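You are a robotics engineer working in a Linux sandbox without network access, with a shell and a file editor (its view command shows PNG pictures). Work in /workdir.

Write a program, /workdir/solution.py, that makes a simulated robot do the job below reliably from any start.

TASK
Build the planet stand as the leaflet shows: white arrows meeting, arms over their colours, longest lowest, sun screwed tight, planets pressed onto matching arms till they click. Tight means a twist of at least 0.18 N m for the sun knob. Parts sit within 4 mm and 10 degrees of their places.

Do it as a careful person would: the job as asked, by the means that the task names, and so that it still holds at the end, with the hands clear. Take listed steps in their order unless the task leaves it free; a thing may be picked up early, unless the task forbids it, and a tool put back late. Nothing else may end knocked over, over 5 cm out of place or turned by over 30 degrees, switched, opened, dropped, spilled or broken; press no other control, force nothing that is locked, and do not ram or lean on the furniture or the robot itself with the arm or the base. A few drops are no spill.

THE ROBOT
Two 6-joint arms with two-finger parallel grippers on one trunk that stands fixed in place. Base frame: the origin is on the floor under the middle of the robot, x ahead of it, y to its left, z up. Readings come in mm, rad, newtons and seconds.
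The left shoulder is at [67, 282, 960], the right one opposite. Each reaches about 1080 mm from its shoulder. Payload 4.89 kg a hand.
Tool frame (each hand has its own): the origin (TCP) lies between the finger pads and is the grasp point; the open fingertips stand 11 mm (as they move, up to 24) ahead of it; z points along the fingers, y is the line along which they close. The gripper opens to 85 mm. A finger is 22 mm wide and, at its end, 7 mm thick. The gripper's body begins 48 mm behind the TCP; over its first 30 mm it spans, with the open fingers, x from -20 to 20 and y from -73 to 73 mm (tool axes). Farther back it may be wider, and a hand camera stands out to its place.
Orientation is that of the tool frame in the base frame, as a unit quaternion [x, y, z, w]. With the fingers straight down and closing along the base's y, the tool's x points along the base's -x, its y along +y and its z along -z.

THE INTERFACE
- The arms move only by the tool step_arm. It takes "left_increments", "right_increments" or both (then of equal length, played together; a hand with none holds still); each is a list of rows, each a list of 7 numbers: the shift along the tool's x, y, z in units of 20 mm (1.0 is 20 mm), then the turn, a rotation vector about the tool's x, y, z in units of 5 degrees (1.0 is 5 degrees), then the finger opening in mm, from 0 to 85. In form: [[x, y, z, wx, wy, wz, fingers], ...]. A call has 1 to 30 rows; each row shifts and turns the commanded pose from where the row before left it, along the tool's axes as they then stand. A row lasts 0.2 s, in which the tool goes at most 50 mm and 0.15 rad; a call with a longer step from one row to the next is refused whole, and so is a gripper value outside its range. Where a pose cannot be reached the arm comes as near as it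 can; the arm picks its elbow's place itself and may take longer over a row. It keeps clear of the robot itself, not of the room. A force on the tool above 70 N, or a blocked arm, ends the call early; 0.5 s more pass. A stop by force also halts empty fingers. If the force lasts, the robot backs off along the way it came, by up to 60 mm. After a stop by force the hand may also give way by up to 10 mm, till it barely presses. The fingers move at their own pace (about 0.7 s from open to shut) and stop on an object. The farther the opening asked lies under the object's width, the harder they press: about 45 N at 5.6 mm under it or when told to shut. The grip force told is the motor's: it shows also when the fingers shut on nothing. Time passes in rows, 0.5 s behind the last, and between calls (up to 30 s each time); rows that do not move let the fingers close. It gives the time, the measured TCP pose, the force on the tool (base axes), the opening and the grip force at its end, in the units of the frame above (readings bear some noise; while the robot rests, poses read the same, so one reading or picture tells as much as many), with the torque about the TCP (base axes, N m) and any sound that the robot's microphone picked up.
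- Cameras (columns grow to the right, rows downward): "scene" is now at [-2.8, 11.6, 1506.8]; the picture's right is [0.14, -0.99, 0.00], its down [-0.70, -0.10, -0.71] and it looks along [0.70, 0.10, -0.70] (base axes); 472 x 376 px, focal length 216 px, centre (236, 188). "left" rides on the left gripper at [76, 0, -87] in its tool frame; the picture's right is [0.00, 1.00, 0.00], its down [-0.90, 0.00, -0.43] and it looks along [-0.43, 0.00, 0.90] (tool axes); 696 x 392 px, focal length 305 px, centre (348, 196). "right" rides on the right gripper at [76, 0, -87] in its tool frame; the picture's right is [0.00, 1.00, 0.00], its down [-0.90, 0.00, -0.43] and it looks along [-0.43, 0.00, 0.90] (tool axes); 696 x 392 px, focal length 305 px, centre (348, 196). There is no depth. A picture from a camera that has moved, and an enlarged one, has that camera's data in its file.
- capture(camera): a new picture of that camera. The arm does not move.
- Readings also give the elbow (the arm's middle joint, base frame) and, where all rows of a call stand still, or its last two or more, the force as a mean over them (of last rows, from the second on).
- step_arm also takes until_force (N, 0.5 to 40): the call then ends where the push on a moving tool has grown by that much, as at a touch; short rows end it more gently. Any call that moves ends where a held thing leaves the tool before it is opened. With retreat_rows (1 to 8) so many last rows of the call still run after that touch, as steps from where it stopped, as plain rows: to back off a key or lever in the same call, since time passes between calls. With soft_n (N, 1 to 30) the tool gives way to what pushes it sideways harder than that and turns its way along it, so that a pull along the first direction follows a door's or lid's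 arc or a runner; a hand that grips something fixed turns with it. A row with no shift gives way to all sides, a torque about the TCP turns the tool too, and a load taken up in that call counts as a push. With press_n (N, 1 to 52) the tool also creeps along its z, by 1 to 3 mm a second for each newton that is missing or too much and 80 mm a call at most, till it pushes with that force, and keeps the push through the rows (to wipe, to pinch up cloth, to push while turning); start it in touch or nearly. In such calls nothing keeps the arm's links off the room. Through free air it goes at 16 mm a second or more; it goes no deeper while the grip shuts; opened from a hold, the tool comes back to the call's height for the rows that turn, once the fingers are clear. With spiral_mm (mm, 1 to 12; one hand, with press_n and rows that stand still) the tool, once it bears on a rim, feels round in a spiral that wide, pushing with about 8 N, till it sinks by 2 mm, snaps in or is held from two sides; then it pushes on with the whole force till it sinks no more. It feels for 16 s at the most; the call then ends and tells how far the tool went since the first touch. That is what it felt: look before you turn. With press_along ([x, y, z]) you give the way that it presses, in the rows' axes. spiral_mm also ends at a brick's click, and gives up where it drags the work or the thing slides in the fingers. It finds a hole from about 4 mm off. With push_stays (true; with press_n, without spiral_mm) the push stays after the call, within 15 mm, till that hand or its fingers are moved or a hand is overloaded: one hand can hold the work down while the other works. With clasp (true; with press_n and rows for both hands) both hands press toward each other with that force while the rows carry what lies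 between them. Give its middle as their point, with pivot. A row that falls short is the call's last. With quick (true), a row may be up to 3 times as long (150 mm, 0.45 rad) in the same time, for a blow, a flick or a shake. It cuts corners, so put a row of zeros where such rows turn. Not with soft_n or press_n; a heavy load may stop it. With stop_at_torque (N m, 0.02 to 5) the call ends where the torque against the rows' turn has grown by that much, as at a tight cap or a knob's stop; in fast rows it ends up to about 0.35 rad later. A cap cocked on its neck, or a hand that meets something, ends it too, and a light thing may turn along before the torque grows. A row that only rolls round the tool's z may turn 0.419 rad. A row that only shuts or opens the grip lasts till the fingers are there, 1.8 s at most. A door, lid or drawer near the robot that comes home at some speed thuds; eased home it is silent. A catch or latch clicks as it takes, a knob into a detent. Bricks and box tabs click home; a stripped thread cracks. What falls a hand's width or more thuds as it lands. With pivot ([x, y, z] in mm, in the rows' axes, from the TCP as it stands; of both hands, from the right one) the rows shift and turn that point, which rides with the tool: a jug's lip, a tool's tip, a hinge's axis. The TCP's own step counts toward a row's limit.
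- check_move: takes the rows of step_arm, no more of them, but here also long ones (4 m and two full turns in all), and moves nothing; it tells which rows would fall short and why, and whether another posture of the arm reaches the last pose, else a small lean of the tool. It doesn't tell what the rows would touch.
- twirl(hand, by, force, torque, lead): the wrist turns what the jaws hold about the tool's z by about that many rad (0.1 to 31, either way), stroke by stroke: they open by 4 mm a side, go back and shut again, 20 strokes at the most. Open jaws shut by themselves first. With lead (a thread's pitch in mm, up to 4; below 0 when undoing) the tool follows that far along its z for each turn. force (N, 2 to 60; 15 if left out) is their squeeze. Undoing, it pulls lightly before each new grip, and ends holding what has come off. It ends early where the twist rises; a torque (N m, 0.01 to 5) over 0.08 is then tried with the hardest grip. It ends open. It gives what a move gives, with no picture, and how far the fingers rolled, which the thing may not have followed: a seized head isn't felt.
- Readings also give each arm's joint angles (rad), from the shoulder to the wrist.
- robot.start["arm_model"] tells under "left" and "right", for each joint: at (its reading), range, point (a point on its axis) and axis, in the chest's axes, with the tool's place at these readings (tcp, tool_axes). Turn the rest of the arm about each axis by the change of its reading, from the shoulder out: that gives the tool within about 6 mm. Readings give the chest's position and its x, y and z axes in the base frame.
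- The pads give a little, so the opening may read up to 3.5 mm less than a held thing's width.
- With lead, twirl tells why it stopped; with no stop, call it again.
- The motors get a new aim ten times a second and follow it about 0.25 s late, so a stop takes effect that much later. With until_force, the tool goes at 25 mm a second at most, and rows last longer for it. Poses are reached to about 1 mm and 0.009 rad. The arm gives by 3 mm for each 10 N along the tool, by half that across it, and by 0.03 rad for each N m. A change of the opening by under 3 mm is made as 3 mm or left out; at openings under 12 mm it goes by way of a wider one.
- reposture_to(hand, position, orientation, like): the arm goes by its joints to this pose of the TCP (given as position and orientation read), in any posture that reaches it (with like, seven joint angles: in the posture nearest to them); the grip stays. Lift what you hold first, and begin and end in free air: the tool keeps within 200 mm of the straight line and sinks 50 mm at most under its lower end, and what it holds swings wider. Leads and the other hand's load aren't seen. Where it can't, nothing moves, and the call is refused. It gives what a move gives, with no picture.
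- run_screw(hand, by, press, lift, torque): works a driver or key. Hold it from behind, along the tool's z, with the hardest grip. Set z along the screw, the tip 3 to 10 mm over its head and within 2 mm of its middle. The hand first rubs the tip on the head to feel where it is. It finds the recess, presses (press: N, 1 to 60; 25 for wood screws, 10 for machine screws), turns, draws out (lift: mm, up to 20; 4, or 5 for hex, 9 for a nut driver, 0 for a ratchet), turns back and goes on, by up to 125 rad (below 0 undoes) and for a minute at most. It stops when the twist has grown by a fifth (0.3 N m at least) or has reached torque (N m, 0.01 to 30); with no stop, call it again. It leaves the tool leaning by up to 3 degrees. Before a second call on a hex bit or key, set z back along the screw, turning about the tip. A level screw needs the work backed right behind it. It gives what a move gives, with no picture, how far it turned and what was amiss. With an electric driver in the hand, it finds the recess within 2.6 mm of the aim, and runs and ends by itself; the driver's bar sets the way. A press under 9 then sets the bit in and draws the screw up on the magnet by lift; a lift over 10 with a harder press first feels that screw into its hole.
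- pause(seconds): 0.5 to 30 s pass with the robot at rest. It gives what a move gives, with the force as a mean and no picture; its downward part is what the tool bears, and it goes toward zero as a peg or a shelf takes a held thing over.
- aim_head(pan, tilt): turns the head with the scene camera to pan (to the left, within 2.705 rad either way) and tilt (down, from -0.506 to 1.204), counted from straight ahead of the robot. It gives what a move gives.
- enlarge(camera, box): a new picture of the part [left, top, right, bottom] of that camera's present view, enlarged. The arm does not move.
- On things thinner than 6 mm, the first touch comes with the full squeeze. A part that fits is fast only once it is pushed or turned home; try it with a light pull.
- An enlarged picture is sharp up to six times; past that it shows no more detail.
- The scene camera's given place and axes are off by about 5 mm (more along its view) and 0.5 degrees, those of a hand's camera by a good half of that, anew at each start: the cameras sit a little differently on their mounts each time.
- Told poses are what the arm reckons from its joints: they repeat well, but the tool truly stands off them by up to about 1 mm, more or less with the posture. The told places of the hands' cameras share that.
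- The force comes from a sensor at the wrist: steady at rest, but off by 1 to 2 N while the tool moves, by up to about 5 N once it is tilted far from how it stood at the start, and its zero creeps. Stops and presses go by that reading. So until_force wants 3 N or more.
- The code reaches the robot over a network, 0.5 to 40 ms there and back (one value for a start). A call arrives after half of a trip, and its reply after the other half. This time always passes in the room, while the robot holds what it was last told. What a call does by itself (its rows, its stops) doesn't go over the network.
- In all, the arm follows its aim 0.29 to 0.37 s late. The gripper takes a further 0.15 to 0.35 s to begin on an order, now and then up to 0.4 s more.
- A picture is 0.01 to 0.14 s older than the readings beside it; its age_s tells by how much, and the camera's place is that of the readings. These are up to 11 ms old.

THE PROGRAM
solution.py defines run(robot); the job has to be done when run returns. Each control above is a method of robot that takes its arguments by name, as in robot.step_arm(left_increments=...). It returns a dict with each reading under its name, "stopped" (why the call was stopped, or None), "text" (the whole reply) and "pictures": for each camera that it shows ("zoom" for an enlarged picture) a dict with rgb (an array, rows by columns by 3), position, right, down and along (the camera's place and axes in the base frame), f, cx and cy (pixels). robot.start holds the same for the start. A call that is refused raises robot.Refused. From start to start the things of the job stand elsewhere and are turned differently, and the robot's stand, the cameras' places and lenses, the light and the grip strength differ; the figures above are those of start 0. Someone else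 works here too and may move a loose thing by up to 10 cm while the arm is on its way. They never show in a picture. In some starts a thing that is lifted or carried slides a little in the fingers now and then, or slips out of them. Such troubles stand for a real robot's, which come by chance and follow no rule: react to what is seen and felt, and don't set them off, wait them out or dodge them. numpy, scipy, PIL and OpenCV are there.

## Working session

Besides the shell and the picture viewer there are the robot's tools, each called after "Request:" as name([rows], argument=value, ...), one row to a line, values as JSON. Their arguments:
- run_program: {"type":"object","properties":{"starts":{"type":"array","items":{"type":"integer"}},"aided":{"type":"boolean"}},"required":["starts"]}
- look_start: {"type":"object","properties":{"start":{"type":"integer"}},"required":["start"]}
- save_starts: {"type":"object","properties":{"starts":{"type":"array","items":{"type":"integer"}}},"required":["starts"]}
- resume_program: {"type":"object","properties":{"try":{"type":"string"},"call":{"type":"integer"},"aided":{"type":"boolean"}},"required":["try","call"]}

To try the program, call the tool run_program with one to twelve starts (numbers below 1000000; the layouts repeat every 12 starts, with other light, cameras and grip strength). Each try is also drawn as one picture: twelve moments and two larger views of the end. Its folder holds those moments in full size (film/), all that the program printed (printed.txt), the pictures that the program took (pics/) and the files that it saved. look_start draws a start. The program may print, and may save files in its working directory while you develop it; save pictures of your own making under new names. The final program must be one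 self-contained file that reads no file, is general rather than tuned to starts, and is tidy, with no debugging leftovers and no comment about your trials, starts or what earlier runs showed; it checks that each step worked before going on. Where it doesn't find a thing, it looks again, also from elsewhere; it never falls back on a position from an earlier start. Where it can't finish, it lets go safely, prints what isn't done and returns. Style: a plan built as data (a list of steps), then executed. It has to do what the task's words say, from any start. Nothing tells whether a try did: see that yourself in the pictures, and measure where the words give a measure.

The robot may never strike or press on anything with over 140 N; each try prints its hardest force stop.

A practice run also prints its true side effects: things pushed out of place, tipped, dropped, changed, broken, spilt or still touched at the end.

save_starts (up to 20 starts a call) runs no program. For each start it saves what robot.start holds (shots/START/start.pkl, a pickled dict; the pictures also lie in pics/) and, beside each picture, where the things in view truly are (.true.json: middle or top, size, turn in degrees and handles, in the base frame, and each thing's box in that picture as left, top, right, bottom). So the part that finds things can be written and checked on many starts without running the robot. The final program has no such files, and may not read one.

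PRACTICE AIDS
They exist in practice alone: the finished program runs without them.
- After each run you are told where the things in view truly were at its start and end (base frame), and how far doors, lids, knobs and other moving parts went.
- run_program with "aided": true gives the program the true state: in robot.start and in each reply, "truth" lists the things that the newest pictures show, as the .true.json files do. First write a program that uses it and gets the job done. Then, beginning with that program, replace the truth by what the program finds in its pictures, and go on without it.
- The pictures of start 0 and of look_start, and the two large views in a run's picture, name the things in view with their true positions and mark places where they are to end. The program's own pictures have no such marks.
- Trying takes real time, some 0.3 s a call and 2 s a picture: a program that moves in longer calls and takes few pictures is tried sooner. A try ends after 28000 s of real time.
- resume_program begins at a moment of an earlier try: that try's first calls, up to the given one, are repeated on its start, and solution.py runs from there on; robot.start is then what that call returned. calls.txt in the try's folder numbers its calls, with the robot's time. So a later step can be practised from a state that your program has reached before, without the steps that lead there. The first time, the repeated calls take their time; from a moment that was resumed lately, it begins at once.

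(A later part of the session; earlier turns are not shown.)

```bash
cd /workdir && cat src/d_fit.py src/e_spot.py
```

```text
# --------------------------------------------------------------------------
# Pictures, and fitting a body's edges to them
# --------------------------------------------------------------------------

class View:
    """A picture, the frame of its camera (x right, y down, z along the view) and what blocks its view."""

    def __init__(self, picture, correction=np.eye(4), blockers=()):
        self.blockers = list(blockers)
        axes = np.array([picture["right"], picture["down"], picture["along"]], float).T
        self.told = frame(picture["position"], Rotation.from_matrix(axes).as_matrix())
        self.pose = self.told @ correction
        self.focal = picture["f"]
        self.centre = np.array([picture["cx"], picture["cy"]]) - 0.5
        self.rgb = np.asarray(picture["rgb"], np.float32)
        self.size = np.array(self.rgb.shape[1::-1])
        logs = np.log(cv2.GaussianBlur(self.rgb, (0, 0), 0.8) + 25)
        self.tones = logs @ np.array([[0.33, 1.5, 0], [0.33, -1.5, 1.2], [0.33, 0, -1.2]], np.float32)

    @property
    def eye(self):
        return self.pose[:3, 3]

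    def project(self, points):
        local = carry(inverse(self.pose), points)
        return self.centre + self.focal * local[..., :2] / np.maximum(local[..., 2:], 1e-3)

    def shows(self, pixels, margin=0):
        return np.all((pixels >= margin) & (pixels <= self.size - 1 - margin), axis=-1)

    def on_plane(self, pixels, height):
        """The points at this height that the pixels show."""
        flat = (np.asarray(pixels, float) - self.centre) / self.focal
        rays = np.concatenate([flat, np.ones_like(flat[..., :1])], -1) @ self.pose[:3, :3].T
        return self.eye + rays * (height - self.eye[2]) / np.minimum(rays[..., 2:], -1e-3)

    def pixels_per_mm(self, place):
        return self.focal / np.linalg.norm(place - self.eye)


def sample(image, pixels):
    flat = pixels.astype(np.float32).reshape(len(pixels), -1, 2)
    values = cv2.remap(image, flat[..., 0], flat[..., 1], cv2.INTER_LINEAR, borderMode=cv2.BORDER_REPLICATE)
    return values.reshape(pixels.shape[:-1] + image.shape[2:])


def hidden(points, eye, bodies):
    """Which points have one of the bodies between them and the eye."""
    rays = points[:, None] + np.geomspace(0.4, 110, 44)[:, None] * unit(eye - points)[:, None]
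    return np.any([body.distance(rays).min(1) < -0.05 for body in bodies], axis=0)


def visible_edges(body, view, others):
    """The body's edge points that a view shows, their pixels and the edges' normals there."""
    eye = carry(inverse(body.pose), view.eye)
    spacing = max(0.8, 7 / view.pixels_per_mm(body.place))
    edges = np.vstack([solid.edges(eye, spacing) for solid in body.solids])
    points = carry(body.pose, edges[:, :3])
    pixels = view.project(points)
    along = view.project(points + 0.1 * edges[:, 3:] @ body.pose[:3, :3].T) - pixels
    keep = view.shows(pixels, 4) & (np.linalg.norm(along, axis=1) > 0.02 * view.pixels_per_mm(body.place))
    keep[keep] = ~hidden(points[keep], view.eye, [body, *others, *view.blockers])
    return points[keep], pixels[keep], unit(along[keep])[:, ::-1] * [1, -1]


def nudged(pose, step):
    """The pose shifted by step[:3] and turned by step[3:], both in its own axes."""
    return pose @ frame(step[:3], turn(step[3:]))


def edge_profiles(body, views, others, span):
    """For each visible edge point: the edge strength across it, and its pixel shift per step of the pose."""
    strengths, slopes = [], []
    offsets = np.arange(-span, span + 1)
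    for view in views:
        points, pixels, normals = visible_edges(body, view, others)
        if len(points) == 0:
            continue
        across = pixels[:, None] + offsets[:, None] * normals[:, None]
        tones = sum(sample(view.tones, across + side * normals[:, None, ::-1] * [1, -1]) for side in (-2, 0, 2)) / 3
        strengths.append(np.linalg.norm(gaussian_filter1d(tones, 0.8, axis=1, order=1, mode="nearest"), axis=2))
        local = carry(inverse(body.pose), points)
        moved = [view.project(carry(nudged(body.pose, 0.01 * step), local)) for step in np.eye(6)]
        slopes.append(np.stack([((new - pixels) * normals).sum(1) / 0.01 for new in moved], 1))
    if not strengths:
        return np.zeros((0, len(offsets))), np.zeros((0, 6))
    return np.vstack(strengths), np.vstack(slopes)


def search_step(strengths, slopes, spread, offset, rng):
    """The step of the pose that puts most edge points on edges; offset is the way already gone."""
    span = strengths.shape[1] // 2
    merit = strengths / (strengths + 0.04)
    merit = merit - 0.7 * gaussian_filter1d(merit, 5, axis=1, mode="nearest")
    rows = np.arange(len(merit))[:, None]
    steps = np.vstack([np.zeros(6), rng.normal(size=(1500, 6)) * spread])
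    for blur in (4.0, 3.0, 2.0, 1.5, 1.0, 0.7, 0.5, 0.5):
        smooth = gaussian_filter1d(merit, blur, axis=1, mode="constant")
        columns = np.clip(np.rint(slopes @ steps.T).astype(int) + span, 0, 2 * span)
        scores = smooth[rows, columns].mean(0) * blur ** 0.5 - 0.002 * (((steps + offset) / spread) ** 2).sum(1)
        best = steps[np.argsort(-scores)[:40]]
        information = slopes.T @ slopes / len(slopes) / (0.45 * blur) ** 2 + np.diag(4 / spread ** 2)
        jitter = rng.normal(size=(40, 20, 6)) @ np.linalg.cholesky(np.linalg.inv(information)).T
        steps = np.vstack([best, (best[:, None] + jitter).reshape(-1, 6)])
    return best[0]


def polish_step(strengths, slopes, spread, offset):
    """A least-squares step toward the nearest edges, and the share of edge points that have one."""
    span = strengths.shape[1] // 2
    rows = np.arange(len(strengths))
    peaks = (strengths[:, 1:-1] >= strengths[:, :-2]) & (strengths[:, 1:-1] >= strengths[:, 2:])
    liking = peaks * strengths[:, 1:-1] * np.exp(-0.5 * (np.arange(1 - span, span) / 1.8) ** 2)
    best = liking.argmax(1) + 1
    before, top, after = (strengths[rows, best + side] for side in (-1, 0, 1))
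    misses = best - span + np.clip(0.5 * (before - after) / np.minimum(before - 2 * top + after, -1e-9), -0.5, 0.5)
    trust = (liking.max(1) > 0) * top ** 2 / (top ** 2 + 0.03 ** 2)
    step = np.zeros(6)
    for _ in range(6):
        weights = trust / (1 + (misses - slopes @ step) ** 2) ** 2 / 4
        step = np.linalg.solve(slopes.T * weights @ slopes + np.diag(1 / spread ** 2),
                               slopes.T @ (weights * misses) - offset / spread ** 2)
    return step, float(np.mean((abs(misses - slopes @ step) < 1.5) & (trust > 0.15)))


def fit(body, views, spread, others=()):
    """Moves the body onto the edges in the views; returns it and the share of its edges found.

    spread holds how far off its pose may be: three shifts and three turns, in the body's axes.
    """
    spread = np.maximum(np.array(spread, float), 1e-3)
    rng = np.random.default_rng(0)
    offset, share = np.zeros(6), 0.0
    for search in (1.0, 0.4, None, None, None):
        strengths, slopes = edge_profiles(body, views, others, 60 if search else 6)
        if len(slopes) < 15:
            return body, 0.0
        if search:
            some = rng.permutation(len(slopes))[:400]
            step = search_step(strengths[some], slopes[some], spread * search, offset * search ** 2, rng)
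        else:
            step, share = polish_step(strengths, slopes, spread, offset)
        body, offset = body.at(nudged(body.pose, step)), offset + step
    return body, share


# --------------------------------------------------------------------------
# Spotting parts by their colours
# --------------------------------------------------------------------------

SHADES = {"marble": ("marble", "grey", "navy", "white"),
          "navy": ("marble", "navy", "white", *SECTORS)}


class Colours:
    """Which pixels of a view show which colour, less those that known things explain."""

    def __init__(self, view, known=()):
        self.view = view
        red, green, blue = np.moveaxis(cv2.GaussianBlur(view.rgb, (0, 0), 0.6) + 6, 2, 0)
        warm, yellow = np.log(red / green), np.log(green / blue)
        neutral = (abs(warm - 0.06) < 0.15) & (yellow < 0.21)
        self.masks = {
            "brass": (yellow - warm > 0.3) & (warm > 0) & (warm < 0.56) & (yellow > 0.45) | (green > 240),
            "orange": (warm > 0.57) & (warm < 1) & (yellow > 0.68),
            "red": (warm > 0.75) & (yellow < 0.65),
            "green": (warm < -0.15) & (yellow > 0.1),
            "blue": (yellow < -0.33) & (warm < -0.04) & (blue > 60),
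            "grey": neutral & (yellow > -0.15) & (green > 45),
            "marble": neutral & (green < 140),
            "navy": (yellow < 0.1) & (green < 75),
            "white": (warm < 0.2) & (yellow < 0.3) & (green > 125),
            "wood": (warm > 0.2) & (yellow > 0.2)}
        for body in (*known, *view.blockers):
            self.erase(body)

    def erase(self, body, margin=3.0):
        for solid in body.solids:
            if solid.colour not in (None, "wood"):
                points = carry(body.pose, solid.skin)
                outline = cv2.convexHull(np.clip(self.view.project(points), -9999, 9999).round().astype(np.int32))
                covered = cv2.fillConvexPoly(np.zeros(self.view.rgb.shape[:2], np.uint8), outline, 1)
                width = int(np.clip(2 * margin * self.view.pixels_per_mm(points.mean(0)), 1, 40))
                cv2.polylines(covered, [outline], True, 1, width)
                for colour in SHADES.get(solid.colour, [solid.colour] if solid.colour in self.masks else self.masks):
                    self.masks[colour] &= covered == 0

    def share(self, colour, points):
        """The share of the points (along the last axis) that show the colour."""
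        pixels = self.view.project(points)
        columns, rows = np.moveaxis(np.clip(pixels.round(), 0, self.view.size - 1).astype(int), -1, 0)
        shown = self.masks[colour.split()[-1]][rows, columns] & self.view.shows(pixels)
        return (shown != colour.startswith("not ")).mean(-1)

    def likeness(self, part, places, axes):
        shares = [self.share(colour, places[..., None, :] + points @ axes.T) for colour, points in part.marks]
        return np.exp(np.mean(np.log(np.maximum(shares, 0.05)), axis=0))

    def spot(self, part, places):
        """The part, level, at the best of the places for its origin, or None."""
        colour, points = part.marks[0]
        places = places[self.share(colour, places[:, None] + points[::len(points) // 8]) > 0.45]
        places = places[self.share(colour, places[:, None] + points) > 0.55]
        if len(places) == 0:
            return None
        yaws = span(0, 357, 3) if part.keyed else [0.0]
        scores = np.array([self.likeness(part, places, turn(yaw * UP)) for yaw in yaws])
        best_yaw, best_place = np.unravel_index(scores.argmax(), scores.shape)
        if scores.max() < 0.7:
            return None
        alike = (scores[best_yaw] > scores.max() - 0.03) & (np.linalg.norm(places - places[best_place], axis=1) < 8)
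        return part.at(level(places[alike].mean(0), yaws[best_yaw]))
```

```bash
cd /workdir && cat src/f_arm.py src/g_bench.py
```

```text
# --------------------------------------------------------------------------
# The robot's arms and hands
# --------------------------------------------------------------------------

DOWN = np.diag([-1.0, 1.0, -1.0])
CAMERA_MOUNT = frame((76.3, 0, -87.1), turn([0, -25.47, 0]) @ turn([0, 0, 90]))
HAND_FOCAL, HAND_PICTURE, SCENE_PICTURE = 304.8, np.array([696, 392]), np.array([472, 376])
WIDE_OPEN = 85.0
LINK_RADIUS = 50.0


class Trouble(Exception):
    """A step did not work as it should."""


def leaning(azimuth, lean, roll=0.0):
    """Tool axes with the wrist leaning toward the azimuth; without roll the camera is on top."""
    return turn(azimuth * UP) @ turn([0, lean, 0]) @ turn(roll * UP) @ DOWN


def fingertip(opening):
    """How far the fingertips stand ahead of the TCP."""
    return float(np.interp(opening, (12, 28, 35, 50, 70, 85), (24.1, 23.6, 23.0, 20.9, 16.2, 11.0)))


@lru_cache(maxsize=None)
def make_hand(shut, opened):
    """The room that the fingers take between two openings, and the rest of the hand."""
    tip, inner, outer = fingertip(shut), shut / 2, opened / 2
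    wide = max(62, outer + 31)
    fingers = [block("hand", (-half, half), (side * near, side * far), (tip - 40, end))
               for side in (-1, 1) for half, near, far, end in ((11, inner, outer + 7, tip),
                                                                (9, inner + 7, outer + 16, tip - 12))]
    palm = [block("hand", (-20, 20), (side * inner, side * wide), (-46, tip - 42)) for side in (-1, 1)]
    palm += [block("hand", (-20, 20), (-wide, wide), (-95, -45)), disc("hand", 40, -215, -92),
             block("hand", (-55, -20), (-17, 17), (-112, -69)), block("hand", (65, 100), (-21, 21), (-118, -83)),
             block("hand", (30, 72), (-8, 8), (-132, -112))]
    return Body("fingers", fingers), Body("palm", palm)


def make_finger_marks():
    """The edges of the wide open fingers that the hand's camera sees."""
    ends = np.array([[(11, 44.15, -24), (11, 44.15, 5)], [(11, 49.25, -24), (11, 49.25, 5)],
                     [(11, 44.6, -26.3), (11, 48.6, -26.3)], [(9.5, 44.5, 9.9), (9.5, 48.5, 9.9)],
                     [(-11, 42.7, -20), (-11, 42.7, 4)], [(-6, 42.6, 11), (5, 42.6, 11)]])
    return Body("finger marks", [Print(np.vstack([ends, ends * [1, -1, 1]]))])


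class Arm:
    """The postures of one arm, with its elbow up."""

    def __init__(self, model, chest):
        points, sideways = np.array(model["point"]), np.array(model["axis"][1])
        self.shoulder = points[0] + chest
        self.offset = (points[6] - points[0]) @ sideways
        self.upper, self.fore = (np.linalg.norm(np.cross(points[end] - points[start], sideways))
                                 for start, end in ((1, 3), (3, 4)))
        self.wrist, self.flange = abs(np.array(model["axis"][5:]) @ (model["tcp"] - points[5]))

    def posture(self, pose):
        """The angles (pan, then the wrist's pitch, side and roll) and the wrist's two joints."""
        outer = pose[:3, 3] - self.flange * pose[:3, 2]
        away = outer - self.shoulder
        pan = bearing(away) - np.degrees(np.arcsin(np.clip(self.offset / np.hypot(*away[:2]), -1, 1)))
        ahead = heading(pan)
        local = np.array([ahead, (-ahead[1], ahead[0], 0), UP]) @ pose[:3, :3] @ DOWN
        pitch, side, roll = np.arctan2(local[0, 2], local[2, 2]), -np.arcsin(local[1, 2]), np.arctan2(*local[1, :2])
        inner = outer - self.wrist * (np.cos(pitch) * ahead - np.sin(pitch) * UP)
        return np.array([pan, *np.degrees([pitch, side, roll])]), inner, outer

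    def strain(self, pose, leeway=0.0):
        """Zero for an easy pose, growing toward the arm's limits, infinite beyond them."""
        (_, pitch, side, roll), inner, _ = self.posture(pose)
        reach = np.sqrt(max(np.sum((inner - self.shoulder) ** 2) - self.offset ** 2, 0))
        spare = self.upper + self.fore - reach
        if not 18 - 2 * leeway < spare < 600 or abs(roll) > 169 + leeway or abs(side) > 65 or not -80 < pitch < 55:
            return np.inf
        return max(1 - spare / 70, 0) ** 2 + max(abs(roll) - 160, 0) / 30 + (side / 65) ** 4

    def links(self, pose):
        """Points along the middle of the forearm and the wrist."""
        (pan, *_), inner, outer = self.posture(pose)
        sideways = heading(pan + 90)
        end = inner - self.offset * sideways
        line = end - self.shoulder
        reach = np.linalg.norm(line)
        along = (self.upper ** 2 - self.fore ** 2 + reach ** 2) / (2 * reach)
        elbow = self.shoulder + (along * line + np.sqrt(max(self.upper ** 2 - along ** 2, 0))
                                 * np.cross(line, sideways)) / reach
        return np.vstack([np.linspace(elbow, end, 10), np.linspace(end, inner, 4), np.linspace(inner, outer, 4)])

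    def blend(self, start, end):
        """Poses a short way apart between two poses, with the wrist's joints turning evenly."""
        first, last = self.posture(start)[0], self.posture(end)[0]
        count = int(max(np.linalg.norm(end[:3, 3] - start[:3, 3]) / 30, np.linalg.norm(last - first) / 7)) + 1
        return [frame(place, turn(pan * UP) @ turn([0, pitch, 0]) @ turn([side, 0, 0]) @ turn(roll * UP) @ DOWN)
                for place, (pan, pitch, side, roll)
                in zip(np.linspace(start[:3, 3], end[:3, 3], count + 1)[1:], np.linspace(first, last, count + 1)[1:])]


class Hand:
    """One arm's gripper, camera and force sensor.  held is the part in it, in the tool's frame."""

    def __init__(self, robot, side):
        self.robot, self.side = robot, side
        self.arm = Arm(robot.start["arm_model"][side], np.array(robot.start["chest position"]))
        self.reply = robot.start
        self.opening = WIDE_OPEN
        self.correction = np.eye(4)
        self.held = None

    def reading(self, name):
        return np.array(self.reply[f"{self.side}_{name}"], float)

    @property
    def pose(self):
        return frame(self.reading("position"), Rotation.from_quat(self.reading("orientation")).as_matrix())

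    @property
    def width(self):
        return self.reply[f"{self.side}_width"]

    @property
    def load(self):
        """The held part where it is now."""
        return self.held.at(self.pose @ self.held.pose)

    def bodies(self):
        """What the hand's own camera sees of the hand."""
        fingers, palm = make_hand(round(self.width), round(self.width))
        return [fingers.at(self.pose), replace(palm, solids=palm.solids[:3], pose=self.pose)]

    def send(self, rows, **options):
        """Plays the rows; tells why they were stopped, if they were."""
        for first in range(0, len(rows), 30):
            played = [[*map(float, row), float(self.opening)] for row in rows[first:first + 30]]
            self.reply = self.robot.step_arm(**{f"{self.side}_increments": played}, **options)
            if self.reply["stopped"]:
                break
        return self.reply["stopped"]

    def rest(self, rows=1, **options):
        return self.send([np.zeros(6)] * rows, **options)

    def follow(self, poses, pace=45.0, **options):
        """Goes through the poses, by at most pace mm a row."""
        rows, last = [], self.pose
        for pose in poses:
            shift, rotation = np.array([pose[:3, 3] - last[:3, 3], turn_between(last, pose)]) @ last[:3, :3]
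            count = int(max(np.linalg.norm(shift) / pace, np.linalg.norm(rotation) / 8.3)) + 1
            rows += [np.r_[shift @ turn(rotation * done / count) / 20, rotation / 5] / count for done in range(count)]
            last = pose
        return self.send(rows, **options)

    def move(self, pose, pace=20.0, **options):
        return self.follow([pose], pace, **options)

    def shift(self, shift, pace=20.0, **options):
        return self.move(shifted(self.pose, shift), pace, **options)

    def settle(self, pose, within=0.6):
        """Takes up what is left between the tool and a pose close by."""
        for _ in range(3):
            off = np.linalg.norm(pose[:3, 3] - self.pose[:3, 3])
            if off < within and np.linalg.norm(turn_between(self.pose, pose)) < within:
                return
            self.move(pose)

    def grip(self, opening):
        if opening != self.opening:
            self.opening = opening
            self.rest()

    def holds(self):
        return self.held is not None and self.held.width - 5.5 < self.width < self.held.width + 3

    def look(self, point=None, size=None):
        """The whole picture, or an enlarged one that is size mm high round a point."""
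        if point is None:
            return View(self.robot.capture(camera=self.side)["pictures"][self.side], self.correction, self.bodies())
        local = carry(inverse(self.pose @ CAMERA_MOUNT), point)
        depth = max(local[2], 30)
        half = HAND_PICTURE / 2 * np.clip(size * HAND_FOCAL / depth / HAND_PICTURE[1], 1 / 6, 0.98)
        middle = np.clip(HAND_PICTURE / 2 + HAND_FOCAL * local[:2] / depth, half, HAND_PICTURE - half)
        box = [int(round(edge)) for edge in (*(middle - half), *(middle + half))]
        return View(self.robot.enlarge(camera=self.side, box=box)["pictures"]["zoom"], self.correction, self.bodies())

    def calibrate(self):
        """Finds from the open fingers how the camera sits on its mount."""
        views = [self.look(carry(self.pose, (0, side * 44, -8)), 45) for side in (-1, 1)]
        for view in views:
            view.blockers = []
        tool = views[0].told @ inverse(CAMERA_MOUNT)
        seen, share = fit(make_finger_marks().at(tool), views, (2.5, 2.5, 2.5, 0.1, 0.1, 0.1))
        if share > 0.6:
            self.correction = inverse(CAMERA_MOUNT) @ inverse(seen.pose) @ tool @ CAMERA_MOUNT
        return share > 0.6


# --------------------------------------------------------------------------
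# What stands on the table
# --------------------------------------------------------------------------

USUAL_TABLE_HEIGHT = 750.0


def survey_picture(robot, correction):
    """The middle of the scene camera's view, put together from enlarged pictures."""
    size = SCENE_PICTURE // 4
    corners = [[SCENE_PICTURE // 2 + size * (column, row) - (3 * size[0] // 2, size[1]) for column in range(3)]
               for row in range(2)]
    tiles = [[robot.enlarge(camera="scene", box=[int(edge) for edge in (*corner, *(corner + size))])["pictures"]["zoom"]
              for corner in row] for row in corners]
    return View({**tiles[0][0], "rgb": np.vstack([np.hstack([tile["rgb"] for tile in row]) for row in tiles])},
                correction)


class Bench:
    """The fixed things, the parts already in place (built) and those still lying about (loose)."""

    def __init__(self):
        self.base = self.tray = self.table = None
        self.room, self.built, self.loose = [], [], []

    @property
    def post(self):
        return POST.at(self.base.pose)

    @property
    def floor(self):
        """The height of the tray's top."""
        return self.tray.place[2]

    def supports(self):
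        return [self.table, self.tray, self.base]

    def obstacles(self, without=None):
        return [body for body in (*self.supports(), self.post, *self.room, *self.built, *self.loose)
                if body is not without]

    def update(self, old, new):
        self.loose = [part for part in self.loose if part is not old] + ([new] if new is not None else [])

    def find_base(self, view):
        colours = Colours(view)
        places = grid(span(550, 1200, 4), span(-500, 500, 4), USUAL_TABLE_HEIGHT + BASE_HEIGHT)
        base = colours.spot(make_base(), places[view.shows(view.project(places))])
        return None if base is None else fit_stand(base, [view], (12, 12, 12, 0, 0, 4))[0]

    def find_fixtures(self, view):
        """Places the tray, the table, the leaflet and any wall beside the table, given the base."""
        middle = carry(self.base.pose, (0, 40, -BASE_HEIGHT))
        self.tray = make_tray().at(frame(middle, self.base.pose[:3, :3]))
        self.tray = fit(self.tray, [view], (8, 8, 0, 0, 0, 1.5), [self.base])[0]
        top = self.floor - TRAY_HEIGHT
        self.table = Body("table", [block("wood", (middle[0] - 290, 1600), (-900, 900), (top - 200, top))])
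        colours = Colours(view, [self.base, self.post])
        self.room = self.find_leaflet(colours, top)
        for side in (-1, 1):
            ys = middle[1] + side * span(450, 800, 5)
            lines = grid(span(750, 1100, 25), ys, top).reshape(len(ys), -1, 3)
            bare = (colours.share("wood", lines) < 0.4) & view.shows(view.project(lines)).all(1)
            if bare.sum() > 12:
                edge = ys[np.convolve(bare, np.ones(5), "valid").argmax()]
                self.room.append(Body("wall", [block("wood", (-200, 1600), (edge, edge + side * 1800), (0, 2000))],
                                      skin=np.array([[0, edge, 0.0]])))

    def find_leaflet(self, colours, top):
        paper = cv2.morphologyEx(colours.masks["white"].astype(np.uint8), cv2.MORPH_CLOSE, np.ones((9, 9)))
        outlines = cv2.findContours(paper, cv2.RETR_EXTERNAL, cv2.CHAIN_APPROX_NONE)[0]
        for outline in sorted(outlines, key=cv2.contourArea, reverse=True)[:4]:
            points = colours.view.on_plane(outline[:, 0], top)
            right, left = (points[np.argmax(side * points[:, 1] - 2 * points[:, 0])] for side in (-1, 1))
            length = np.linalg.norm(left - right)
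            if 200 < length < 600 and abs(wrapped(bearing(left - right) - 90)) < 30:
                sheet = block("paper", (-5, length + 5), (-130, 0), (0, 320))
                return [Body("leaflet", [sheet], level(right, bearing(left - right)))]
        return []

    def lying_places(self, part, middle, reach):
        """Where the part's origin would be if it lay on the table, the tray or the base round there."""
        places = grid(middle[0] + span(-reach[0], reach[0], 2.5), middle[1] + span(-reach[1], reach[1], 2.5),
                      self.floor - 1)
        on_tray, on_base = self.tray.distance(places) < 0, self.base.distance(places + 12 * UP) < 0
        places[:, 2] += 1 + np.select([on_base, on_tray], [BASE_HEIGHT, 0], -TRAY_HEIGHT) + lying_height(part)
        return places

    def colours(self, view):
        return Colours(view, [self.base, self.post, *self.room, *self.built])

    def spot_parts(self, view, parts):
        """Those of the parts that the view shows lying about, roughly placed."""
        colours, found = self.colours(view), []
        for part in largest_first(parts):
            places = self.lying_places(part, self.tray.place + (30, 0, 0), (330, 640))
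            part = colours.spot(part, places[view.shows(view.project(places))])
            if part is not None:
                colours.erase(part)
                found.append(part)
        return found

    def look_round(self, view, part):
        """Corrects the tray and the part's neighbours by a close view; returns the part as spotted, or None."""
        self.tray = fit(self.tray, [view], (2, 2, 0, 0, 0, 0.3), [self.base])[0]
        colours, result = self.colours(view), None
        for other in largest_first(self.loose):
            distance = other.distance(part.place[None])[0]
            seen = colours.spot(other, self.lying_places(other, other.place, (20, 20))) if distance < 130 else None
            if other is part:
                result = seen
            elif seen is not None:
                self.update(other, fit_lying(seen, [view])[0] if distance < 60 else seen)
            colours.erase(seen or other)
        return result


POST = make_post()


def lying_height(part):
    return part.width / 2 if part.knob else part.depth


def largest_first(parts):
    return sorted(parts, key=lambda part: (not part.keyed, -part.width))


def fit_stand(base, views, spread):
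    """Fits the base together with its post."""
    stand, share = fit(Body("stand", base.solids + POST.solids, base.pose), views, spread)
    return base.at(stand.pose), share


def fit_lying(part, views, others=()):
    """Fits a roughly placed part, trying each way that it may lie; lying flat has the benefit of the doubt."""
    flat = [] if part.knob else [(*fit(part, views, (3, 3, 0.15, 0.1, 0.1, 2 * part.keyed), others), 0.3)]
    if part.keyed:
        guesses, spread = [part], (3, 3, 4, 4, 4, 2)
    else:
        tilt, count = (82, 12) if part.knob else (33, 6)
        guesses = [part.at(frame(part.place, turn(vector))) for vector in (0 * UP, *(tilt * around(1, count=count)))]
        spread = (2.5, 2.5, 2.5, 12, 12, 0)
    fits = flat + [(*fit(guess, views, spread, others), 0.4) for guess in guesses]
    return max(fits, key=lambda found: (found[1] - found[2]) * len(visible_edges(found[0], views[0], others)[0]))[:2]
```

```bash
cd /workdir && cat src/h_plan.py src/i_work.py
```

```text
# --------------------------------------------------------------------------
# Choosing grasps, viewpoints and routes
# --------------------------------------------------------------------------

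PLAY = 10.0
HOVER = 16.0
SLACK = 2.5


@dataclass(eq=False)
class Grasp:
    """The tool's pose in a part's frame.  Grasps of one style differ only by a turn about its axis."""
    pose: np.ndarray
    style: tuple
    cost: float


@lru_cache(maxsize=None)
def ring_grasps(width):
    """The pads' lowest corners take the hub's sides, so that the post passes in front of the hand."""
    grasps = []
    for azimuth, lean, roll in product(span(0, 350, 10), (0, 10, 20, 26, 31, 36, 42), (0, 180)):
        axes = leaning(azimuth, lean, roll)
        corner = max(3, 11 - 0.35 * lean) * heading(azimuth) - 4 * UP
        to_corner = fingertip(width) * axes[:, 2] + 11 * axes[:, 0] * np.sign(axes[:, 0] @ heading(azimuth))
        grasps.append(Grasp(frame(corner - to_corner, axes), (lean, roll), ((lean - 28) / 25) ** 2))
    return grasps


@lru_cache(maxsize=None)
def knob_grasps(width):
    """The ends of the pads take the ball."""
    grasps = []
    for azimuth, lean, roll, twist in product(span(0, 345, 15), span(10, 150, 10), (0, 180), (0, -15, 15, -30, 30)):
        axes = leaning(azimuth, lean, roll + twist)
        middle = np.array([0, 0, fingertip(width) - 0.28 * width])
        cost = ((lean - 50) / 40) ** 2 + (twist / 40) ** 2
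        grasps.append(Grasp(frame(-axes @ middle, axes), (lean, roll + twist), cost))
    return grasps


def grasps_from_above(part):
    grasps = knob_grasps(part.width) if part.knob else ring_grasps(part.width)
    upward = part.pose[2, :3]
    return [grasp for grasp in grasps if upward @ grasp.pose[:3, 2] < -0.5 and abs(upward @ grasp.pose[:3, 1]) < 0.3]


def gaps(hand, pose, obstacles, shut, opened):
    """For each obstacle, its distance from the fingers and from the rest of the hand and arm."""
    fingers, palm = (body.at(pose) for body in make_hand(round(shut), round(opened)))
    links = hand.arm.links(pose)
    rows = []
    for obstacle in obstacles:
        distances = obstacle.distance(np.vstack([links, pose[:3, 3]]))
        near = [gap_between(body, obstacle) if distances[-1] < reach else reach
                for body, reach in ((fingers, 90), (palm, 260))]
        rows.append((near[0], min(near[1], distances[:-1].min() - LINK_RADIUS)))
    return np.array(rows)


def clearance(hand, pose, obstacles, opening):
    """How far the hand, its arm and its load are from everything."""
    least = gaps(hand, pose, obstacles, opening, opening).min()
    if hand.held is None:
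        return least
    load = hand.held.at(pose @ hand.held.pose)
    return min(least, *(gap_between(load, obstacle) for obstacle in obstacles))


def awkwardness(hand, pose, part, obstacles, slack=0.0):
    """The cost of having the hand on a part in this pose: infinite where it cannot be."""
    strain = hand.arm.strain(pose, slack) + hand.arm.strain(raised(pose, 40), slack) / 2
    if strain == np.inf:
        return strain
    rest = Body("rest", part.solids[1:], part.pose) if part.solids[1:] else None
    fingers, palm = gaps(hand, pose, obstacles + ([rest] if rest else []), part.width, part.width + PLAY).T
    if fingers.min() < -slack or palm.min() < 3 - slack:
        return np.inf
    return strain + 2 * np.exp(-fingers / 2.5).sum() + 3 * np.exp(-palm / 6).sum()


def cheapest(options, surcharge, effort):
    """Adds a surcharge that is slow to reckon to the cheaper of the options (cost, ...); lists them by the sum."""
    found = []
    for cost, *rest in sorted(options, key=lambda option: option[0]):
        if cost == np.inf or len(found) == effort:
            break
        cost += surcharge(*rest)
        if cost < np.inf:
            found.append((cost, *rest))
    return sorted(found, key=lambda option: option[0])


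def placing(hand, grasp, goal, obstacles, effort=5, slack=0.0):
    """The cost and the tool's pose for bringing a part to its goal; a knob's collar must be in the camera's view."""
    if goal.knob and unit(carry(grasp, CAMERA_MOUNT[:3, 3]))[2] > 0.6:
        return np.inf, None
    poses = [goal.pose @ level((0, 0, 0), spin) @ grasp for spin in ([0] if goal.keyed else span(0, 345, 15))]
    options = [(hand.arm.strain(raised(pose, goal.way + HOVER), slack), pose) for pose in poses]
    found = cheapest(options, lambda pose: awkwardness(hand, pose, goal, obstacles, slack), effort)
    return found[0] if found else (np.inf, None)


def placing_pose(hand, goal, obstacles):
    """The tool's pose for placing the part as it is held, or None."""
    return placing(hand, inverse(hand.held.pose), goal, obstacles, 12, SLACK)[1]


def placing_costs(goal, obstacles):
    """A function that gives, and remembers, the cost of placing the part with a hand and grasp."""
    known = {}

    def cost(hand, grasp):
        key = (hand, grasp if goal.keyed else grasp.style)
        if key not in known:
            known[key] = placing(hand, grasp.pose, goal, obstacles)[0]
        return known[key]
    return cost


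def reaching(hand, part, grasp):
    """The cost of reaching a part, which grows on the other arm's side."""
    over = -np.sign(hand.arm.shoulder[1]) * part.place[1]
    return np.inf if over > 330 else max(over, 0) / 300 + hand.arm.strain(part.pose @ grasp)


def choose_grasp(part, hands, obstacles, onward=lambda hand, grasp: 0.0):
    """The cost, hand and grasp that are best for picking the part up, given the cost of going on with it."""
    def surcharge(hand, grasp):
        cost = onward(hand, grasp)
        return cost if cost == np.inf else cost + awkwardness(hand, part.pose @ grasp.pose, part, obstacles)

    options = [(grasp.cost + reaching(hand, part, grasp.pose), hand, grasp)
               for hand in hands for grasp in grasps_from_above(part)]
    return (cheapest(options, surcharge, 40) or [(np.inf, None, None)])[0]


def resting_poses(part, bench):
    """The part, lying as it does or level, turned every way on clear places of the tray; each with its cost."""
    others = [body for body in bench.obstacles() if body not in (bench.table, bench.tray)]
    part = part.at(frame(axes=part.pose[:3, :3] if part.knob else turn(swing(part.pose[:3, 2], UP)) @ part.pose[:3, :3]))
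    places = carry(bench.tray.pose, grid(span(-360, 360, 30), span(-130, 130, 26), -part.points()[:, 2].min()))
    for yaw in span(0, 340, 20):
        laid = turned(part.pose, yaw * UP)
        points = places[:, None] + carry(laid, part.skin[::len(part.skin) // 40])
        room = np.min([body.distance(points).min(1) for body in others], axis=0)
        inside = bench.tray.distance(points * (1, 1, 0) + (bench.floor - 4) * UP).max(1) < -3.9
        for place, free in zip(places[inside & (room > 12)], room[inside & (room > 12)]):
            yield 3 * np.exp(-free / 20) + (place[0] - 650) / 300, part.at(shifted(laid, place))


def choose_resting_pose(hand, hands, attitude, bench, onward):
    """Where to lay the held part so that a hand can go on with it; failing that, anywhere clear."""
    grasp, obstacles = inverse(hand.held.pose), bench.obstacles()
    options = [(cost + reaching(hand, laid, grasp), laid) for cost, laid in resting_poses(attitude, bench)]
    options = [option for option in options if option[0] < np.inf]
    if not options:
        return None
    sequels = cheapest([(next_grasp.cost, taker, next_grasp) for taker in hands
                        for next_grasp in grasps_from_above(options[0][1])], onward, 60)[:12:2]
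    relays = [(cost + later + reaching(taker, laid, next_grasp.pose), laid, taker, next_grasp.pose)
              for cost, laid in options for later, taker, next_grasp in sequels]

    def laying(laid):
        return awkwardness(hand, laid.pose @ grasp, laid, obstacles, SLACK)

    def relaying(laid, taker, next_grasp):
        cost = laying(laid)
        return cost if cost == np.inf else cost + awkwardness(taker, laid.pose @ next_grasp, laid, obstacles)

    found = cheapest(sorted(relays, key=lambda relay: relay[0])[:600], relaying, 20) or cheapest(options, laying, 10)
    return found[0][1] if found else None


def viewpoint(hand, point, obstacles, distance, shunned=()):
    """A free pose from which the hand's camera sees the point obliquely, clear of shunned directions."""
    options, now = [], hand.arm.posture(hand.pose)[0]
    for far, azimuth, lean, roll in product((1, 1.25, 1.6), span(0, 330, 30), (0, 15, 30, 45), span(0, 315, 45)):
        axes = leaning(azimuth, lean, roll)
        ray = axes @ CAMERA_MOUNT[:3, 2]
        if 0.72 < -ray[2] < 0.95 and all(ray @ other < 0.93 for other in shunned):
            pose = frame(point - far * distance * ray - axes @ CAMERA_MOUNT[:3, 3], axes)
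            turning = np.linalg.norm(hand.arm.posture(pose)[0] - now)
            options.append((hand.arm.strain(pose) + 2 * far + ray[2] + lean / 60 + turning / 400, pose, ray))
    for cost, pose, ray in sorted(options, key=lambda option: option[0]):
        line = point - np.outer(span(35, distance, 5), ray)
        if cost < np.inf and min(body.distance(line).min() for body in obstacles) > 15 \
                and clearance(hand, pose, obstacles, WIDE_OPEN) > 25:
            return pose
    return None


def route(hand, target, obstacles, floor):
    """Poses that lead to the target through free air, as low as that allows, or None."""
    ends, opening = (hand.pose, target), max(hand.opening, hand.width)
    end_gaps = [clearance(hand, pose, obstacles, opening) for pose in ends]
    home = np.array([600, 0.4 * hand.arm.shoulder[1], 0])

    def free(pose):
        needed = min(15, *(min(0.7 * gap, gap - 1) + 0.15 * np.linalg.norm(pose[:3, 3] - end[:3, 3])
                           + 0.1 * np.linalg.norm(turn_between(pose, end)) for gap, end in zip(end_gaps, ends)))
        return hand.arm.strain(pose, 4) < np.inf and clearance(hand, pose, obstacles, opening) > needed

    for height, back in ((0, 0), (100, 0), (150, 0), (150, 0.25), (210, 0), (210, 0.25), (260, 0.15), (210, 0.6),
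                         (300, 0.4), (300, 1)):
        vias = [shifted(end, max(floor + height - end[2, 3], 0) * UP + back * (home - end[:3, 3]) * (1, 1, 0))
                for end in ends]
        corners = [ends[0], *vias, target]
        poses = [pose for start, end in zip(corners, corners[1:]) if not np.allclose(start, end)
                 for pose in hand.arm.blend(start, end)]
        if all(map(free, poses[1::2] + poses[::2])):
            return poses
    return None


# --------------------------------------------------------------------------
# Finding, fetching and setting down
# --------------------------------------------------------------------------

GOOD_FIT = 0.45


def extent(part):
    return np.ptp(part.skin, axis=0).max()


def middle_of(part):
    return carry(part.pose, (part.skin.min(0) + part.skin.max(0)) / 2)


def close_ups(hand, part):
    """An enlarged picture of a knob or a ring's hub, and for a long part the whole picture too."""
    if part.knob:
        return [hand.look(middle_of(part), extent(part) + 22)]
    return [hand.look(part.place, part.width + 24)] + ([hand.look()] if part.keyed else [])


class Worker:
    def __init__(self, robot, parts):
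        self.robot = robot
        self.hands = [Hand(robot, side) for side in ("left", "right")]
        self.bench = Bench()
        self.wanted = list(parts)
        self.scene_correction = np.eye(4)
        self.busy = self.lay = None

    # Moving

    def parking(self, hand):
        return frame((400, np.sign(hand.arm.shoulder[1]) * 410, self.bench.floor + 340 if self.bench.tray else 1090),
                     DOWN)

    def travel(self, hand, target, without=None):
        if self.busy not in (None, hand):
            self.park()
        self.busy = hand
        if np.linalg.norm(hand.pose[:3, 3] - target[:3, 3]) < 3 and np.linalg.norm(turn_between(hand.pose, target)) < 2:
            return
        poses = route(hand, target, self.bench.obstacles(without), self.bench.floor)
        if poses is None:
            raise Trouble("no free way for the arm")
        if hand.follow(poses) or np.linalg.norm(hand.pose[:3, 3] - target[:3, 3]) > 20:
            raise Trouble("the arm did not get there")
        hand.settle(target, 2.5)

    def park(self):
        if self.busy is not None:
            self.travel(self.busy, self.parking(self.busy))
            self.busy = None

    def hands_near(self, point):
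        return sorted(self.hands, key=lambda hand: np.linalg.norm(point - hand.arm.shoulder))

    def go_and_look(self, point, distance, without=None, shunned=(), hands=None):
        """Takes a hand to where it sees the point; returns that hand."""
        for hand in hands or self.hands_near(point):
            pose = viewpoint(hand, point, self.bench.obstacles(without), distance, shunned)
            if pose is not None:
                self.travel(hand, pose)
                hand.grip(WIDE_OPEN)
                return hand
        raise Trouble("no place to look from")

    # Finding

    def get_ready(self):
        """Parks the hands, checks their cameras and finds the base."""
        for hand in self.hands:
            hand.follow(hand.arm.blend(hand.pose, self.parking(hand)))
            hand.rest()
            hand.calibrate()
        for pan, tilt in ((0.05, 0.74), (0.35, 0.74), (-0.25, 0.74), (0.05, 0.9), (0.05, 0.6)):
            self.robot.aim_head(pan=pan, tilt=tilt)
            view = survey_picture(self.robot, np.eye(4))
            seen = self.bench.base = self.bench.find_base(view)
            if seen is not None:
                break
        else:
            raise Trouble("the base is not to be seen")
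        self.bench.find_fixtures(view)
        self.measure_base()
        view.pose = shifted(view.told, self.bench.base.place - seen.place)
        self.scene_correction = inverse(view.told) @ view.pose
        self.bench.find_fixtures(view)
        self.bench.loose = self.bench.spot_parts(view, self.wanted)

    def measure_base(self):
        bench, shunned = self.bench, []
        for _ in range(3):
            hand = self.go_and_look(bench.base.place + 60 * UP, 260, bench.post, shunned)
            wide = hand.look()
            base = fit_stand(bench.base, [wide], (9, 9, 9, 0, 0, 2))[0]
            views = [wide, hand.look(carry(base.pose, (0, 0, HEX_HEIGHT)), 50), hand.look(carry(base.pose, (0, 80, 0)), 70)]
            base, share = fit_stand(base, views, (1.5, 1.5, 1.5, 0, 0, 0.7))
            if share > GOOD_FIT:
                bench.base = base
                return
            shunned.append(wide.pose[:3, 2])
        raise Trouble("the base cannot be made out")

    def survey(self):
        self.park()
        view = survey_picture(self.robot, self.scene_correction)
        self.bench.loose = self.bench.spot_parts(view, self.wanted)

    def nearest(self, name):
        """The loose part of this name that has most room round it, or None."""
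        def room(part):
            return min(body.distance(part.place[None])[0] for body in (self.bench.base, *self.bench.loose)
                       if body is not part)
        return max((part for part in self.bench.loose if part.name == name), key=room, default=None)

    def locate(self, part):
        """Measures a loose part from close by."""
        shunned = []
        for _ in range(3):
            hand = self.go_and_look(middle_of(part) if part.keyed else part.place, 200, part, shunned)
            wide = hand.look()
            seen = self.bench.look_round(wide, part)
            if seen is None:
                break
            close = hand.look(middle_of(seen) if seen.keyed else seen.place, extent(seen) + 36)
            others = [other for other in self.bench.loose
                      if other is not part and other.distance(seen.place[None])[0] < 60]
            seen, share = fit_lying(seen, [close], others)
            if share > GOOD_FIT:
                self.bench.update(part, seen)
                return seen
            shunned.append(wide.pose[:3, 2])
        self.bench.update(part, None)
        raise Trouble(f"the {part.name} is not where it was seen")

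    def find(self, name):
        if self.nearest(name) is None:
            self.survey()
        if self.nearest(name) is None:
            raise Trouble(f"the {name} is not to be found")
        return self.locate(self.nearest(name))

    def surroundings(self, part):
        """All but the part, with what it lies on lowered till it just bears it."""
        supports = self.bench.supports()
        sunk = np.clip(min(gap_between(part, support) for support in supports), -5, 0)
        return [body.at(raised(body.pose, sunk)) if body in supports else body for body in self.bench.obstacles(part)]

    # Holding

    def pick_up(self, hand, part, grasp):
        hand.opening = part.width + PLAY
        self.travel(hand, raised(part.pose @ grasp.pose, 40))
        views = close_ups(hand, part)
        seen, share = fit(part, views, (1.5, 1.5, 1.5, 2, 2, 0) if part.knob else (1.5, 1.5, 0.15, 0.1, 0.1, part.keyed))
        if share < GOOD_FIT or np.linalg.norm(seen.place - part.place) > 6:
            raise Trouble(f"the {part.name} has moved")
        target = shifted(part.pose @ grasp.pose, seen.place - part.place)
        hand.settle(raised(target, 14), 1.0)
        if hand.move(target, 4, until_force=5):
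            if hand.pose[2, 3] > target[2, 3] + 2.5:
                hand.shift(40 * UP)
                raise Trouble(f"the fingers met something at the {part.name}")
            hand.shift(0.8 * UP)
        hand.grip(part.width - 8)
        hand.held = seen.at(inverse(hand.pose) @ seen.pose)
        hand.held.pose[1, 3] = 0
        self.bench.update(part, None)
        hand.shift(40 * UP, 10)
        self.check_hold(hand)

    def check_hold(self, hand):
        """Measures how the part sits in the fingers."""
        for spread in (1, 3):
            if not hand.holds():
                break
            load = hand.load
            views = close_ups(hand, load)
            seen, share = fit(load, views, spread * np.array([1, 1, 0.3, 0.4, 0.4, 1] if load.keyed else [1, 1, 1, 4, 4, 0]))
            if share > GOOD_FIT:
                hand.held = seen.at(CAMERA_MOUNT @ inverse(views[0].told) @ seen.pose)
                return
        raise Trouble(f"the {hand.held.name} is not properly in the hand")

    def let_go(self, hand, rise=40):
        part = hand.load
        hand.held = None
        hand.grip(part.width + PLAY)
        hand.shift(rise * UP)
        return part

    def set_down(self, hand, goal):
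        """Lays the held part on the tray, placed and turned to suit the way to its goal."""
        onward = placing_costs(goal, self.bench.obstacles())
        laid = choose_resting_pose(hand, self.hands, self.lay, self.bench, onward)
        if laid is None:
            raise Trouble(f"no room to lay the {goal.name} down")
        target = laid.pose @ inverse(hand.held.pose)
        self.travel(hand, raised(target, 30))
        hand.move(raised(target, -3), 5, until_force=4)
        if hand.pose[2, 3] > target[2, 3] + 4:
            hand.shift(40 * UP)
            raise Trouble(f"something lies where the {goal.name} was to be laid")
        self.bench.update(None, self.let_go(hand))

    def fetch(self, goal):
        """Takes the part in a grasp that will do for its goal, laying it down on the way if need be."""
        for relays in range(4):
            part = self.lay = self.find(goal.name)
            obstacles = self.surroundings(part)
            cost, hand, grasp = choose_grasp(part, self.hands, obstacles, placing_costs(goal, obstacles))
            direct = cost < 9 + 3 * relays
            if not direct:
                cost, hand, grasp = choose_grasp(part, self.hands, obstacles)
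            if hand is None:
                raise Trouble(f"the {part.name} cannot be grasped where it lies")
            self.pick_up(hand, part, grasp)
            if direct and placing_pose(hand, goal, self.bench.obstacles()) is not None:
                return hand
            self.set_down(hand, goal)
        raise Trouble(f"no grasp takes the {goal.name} to its place")
```

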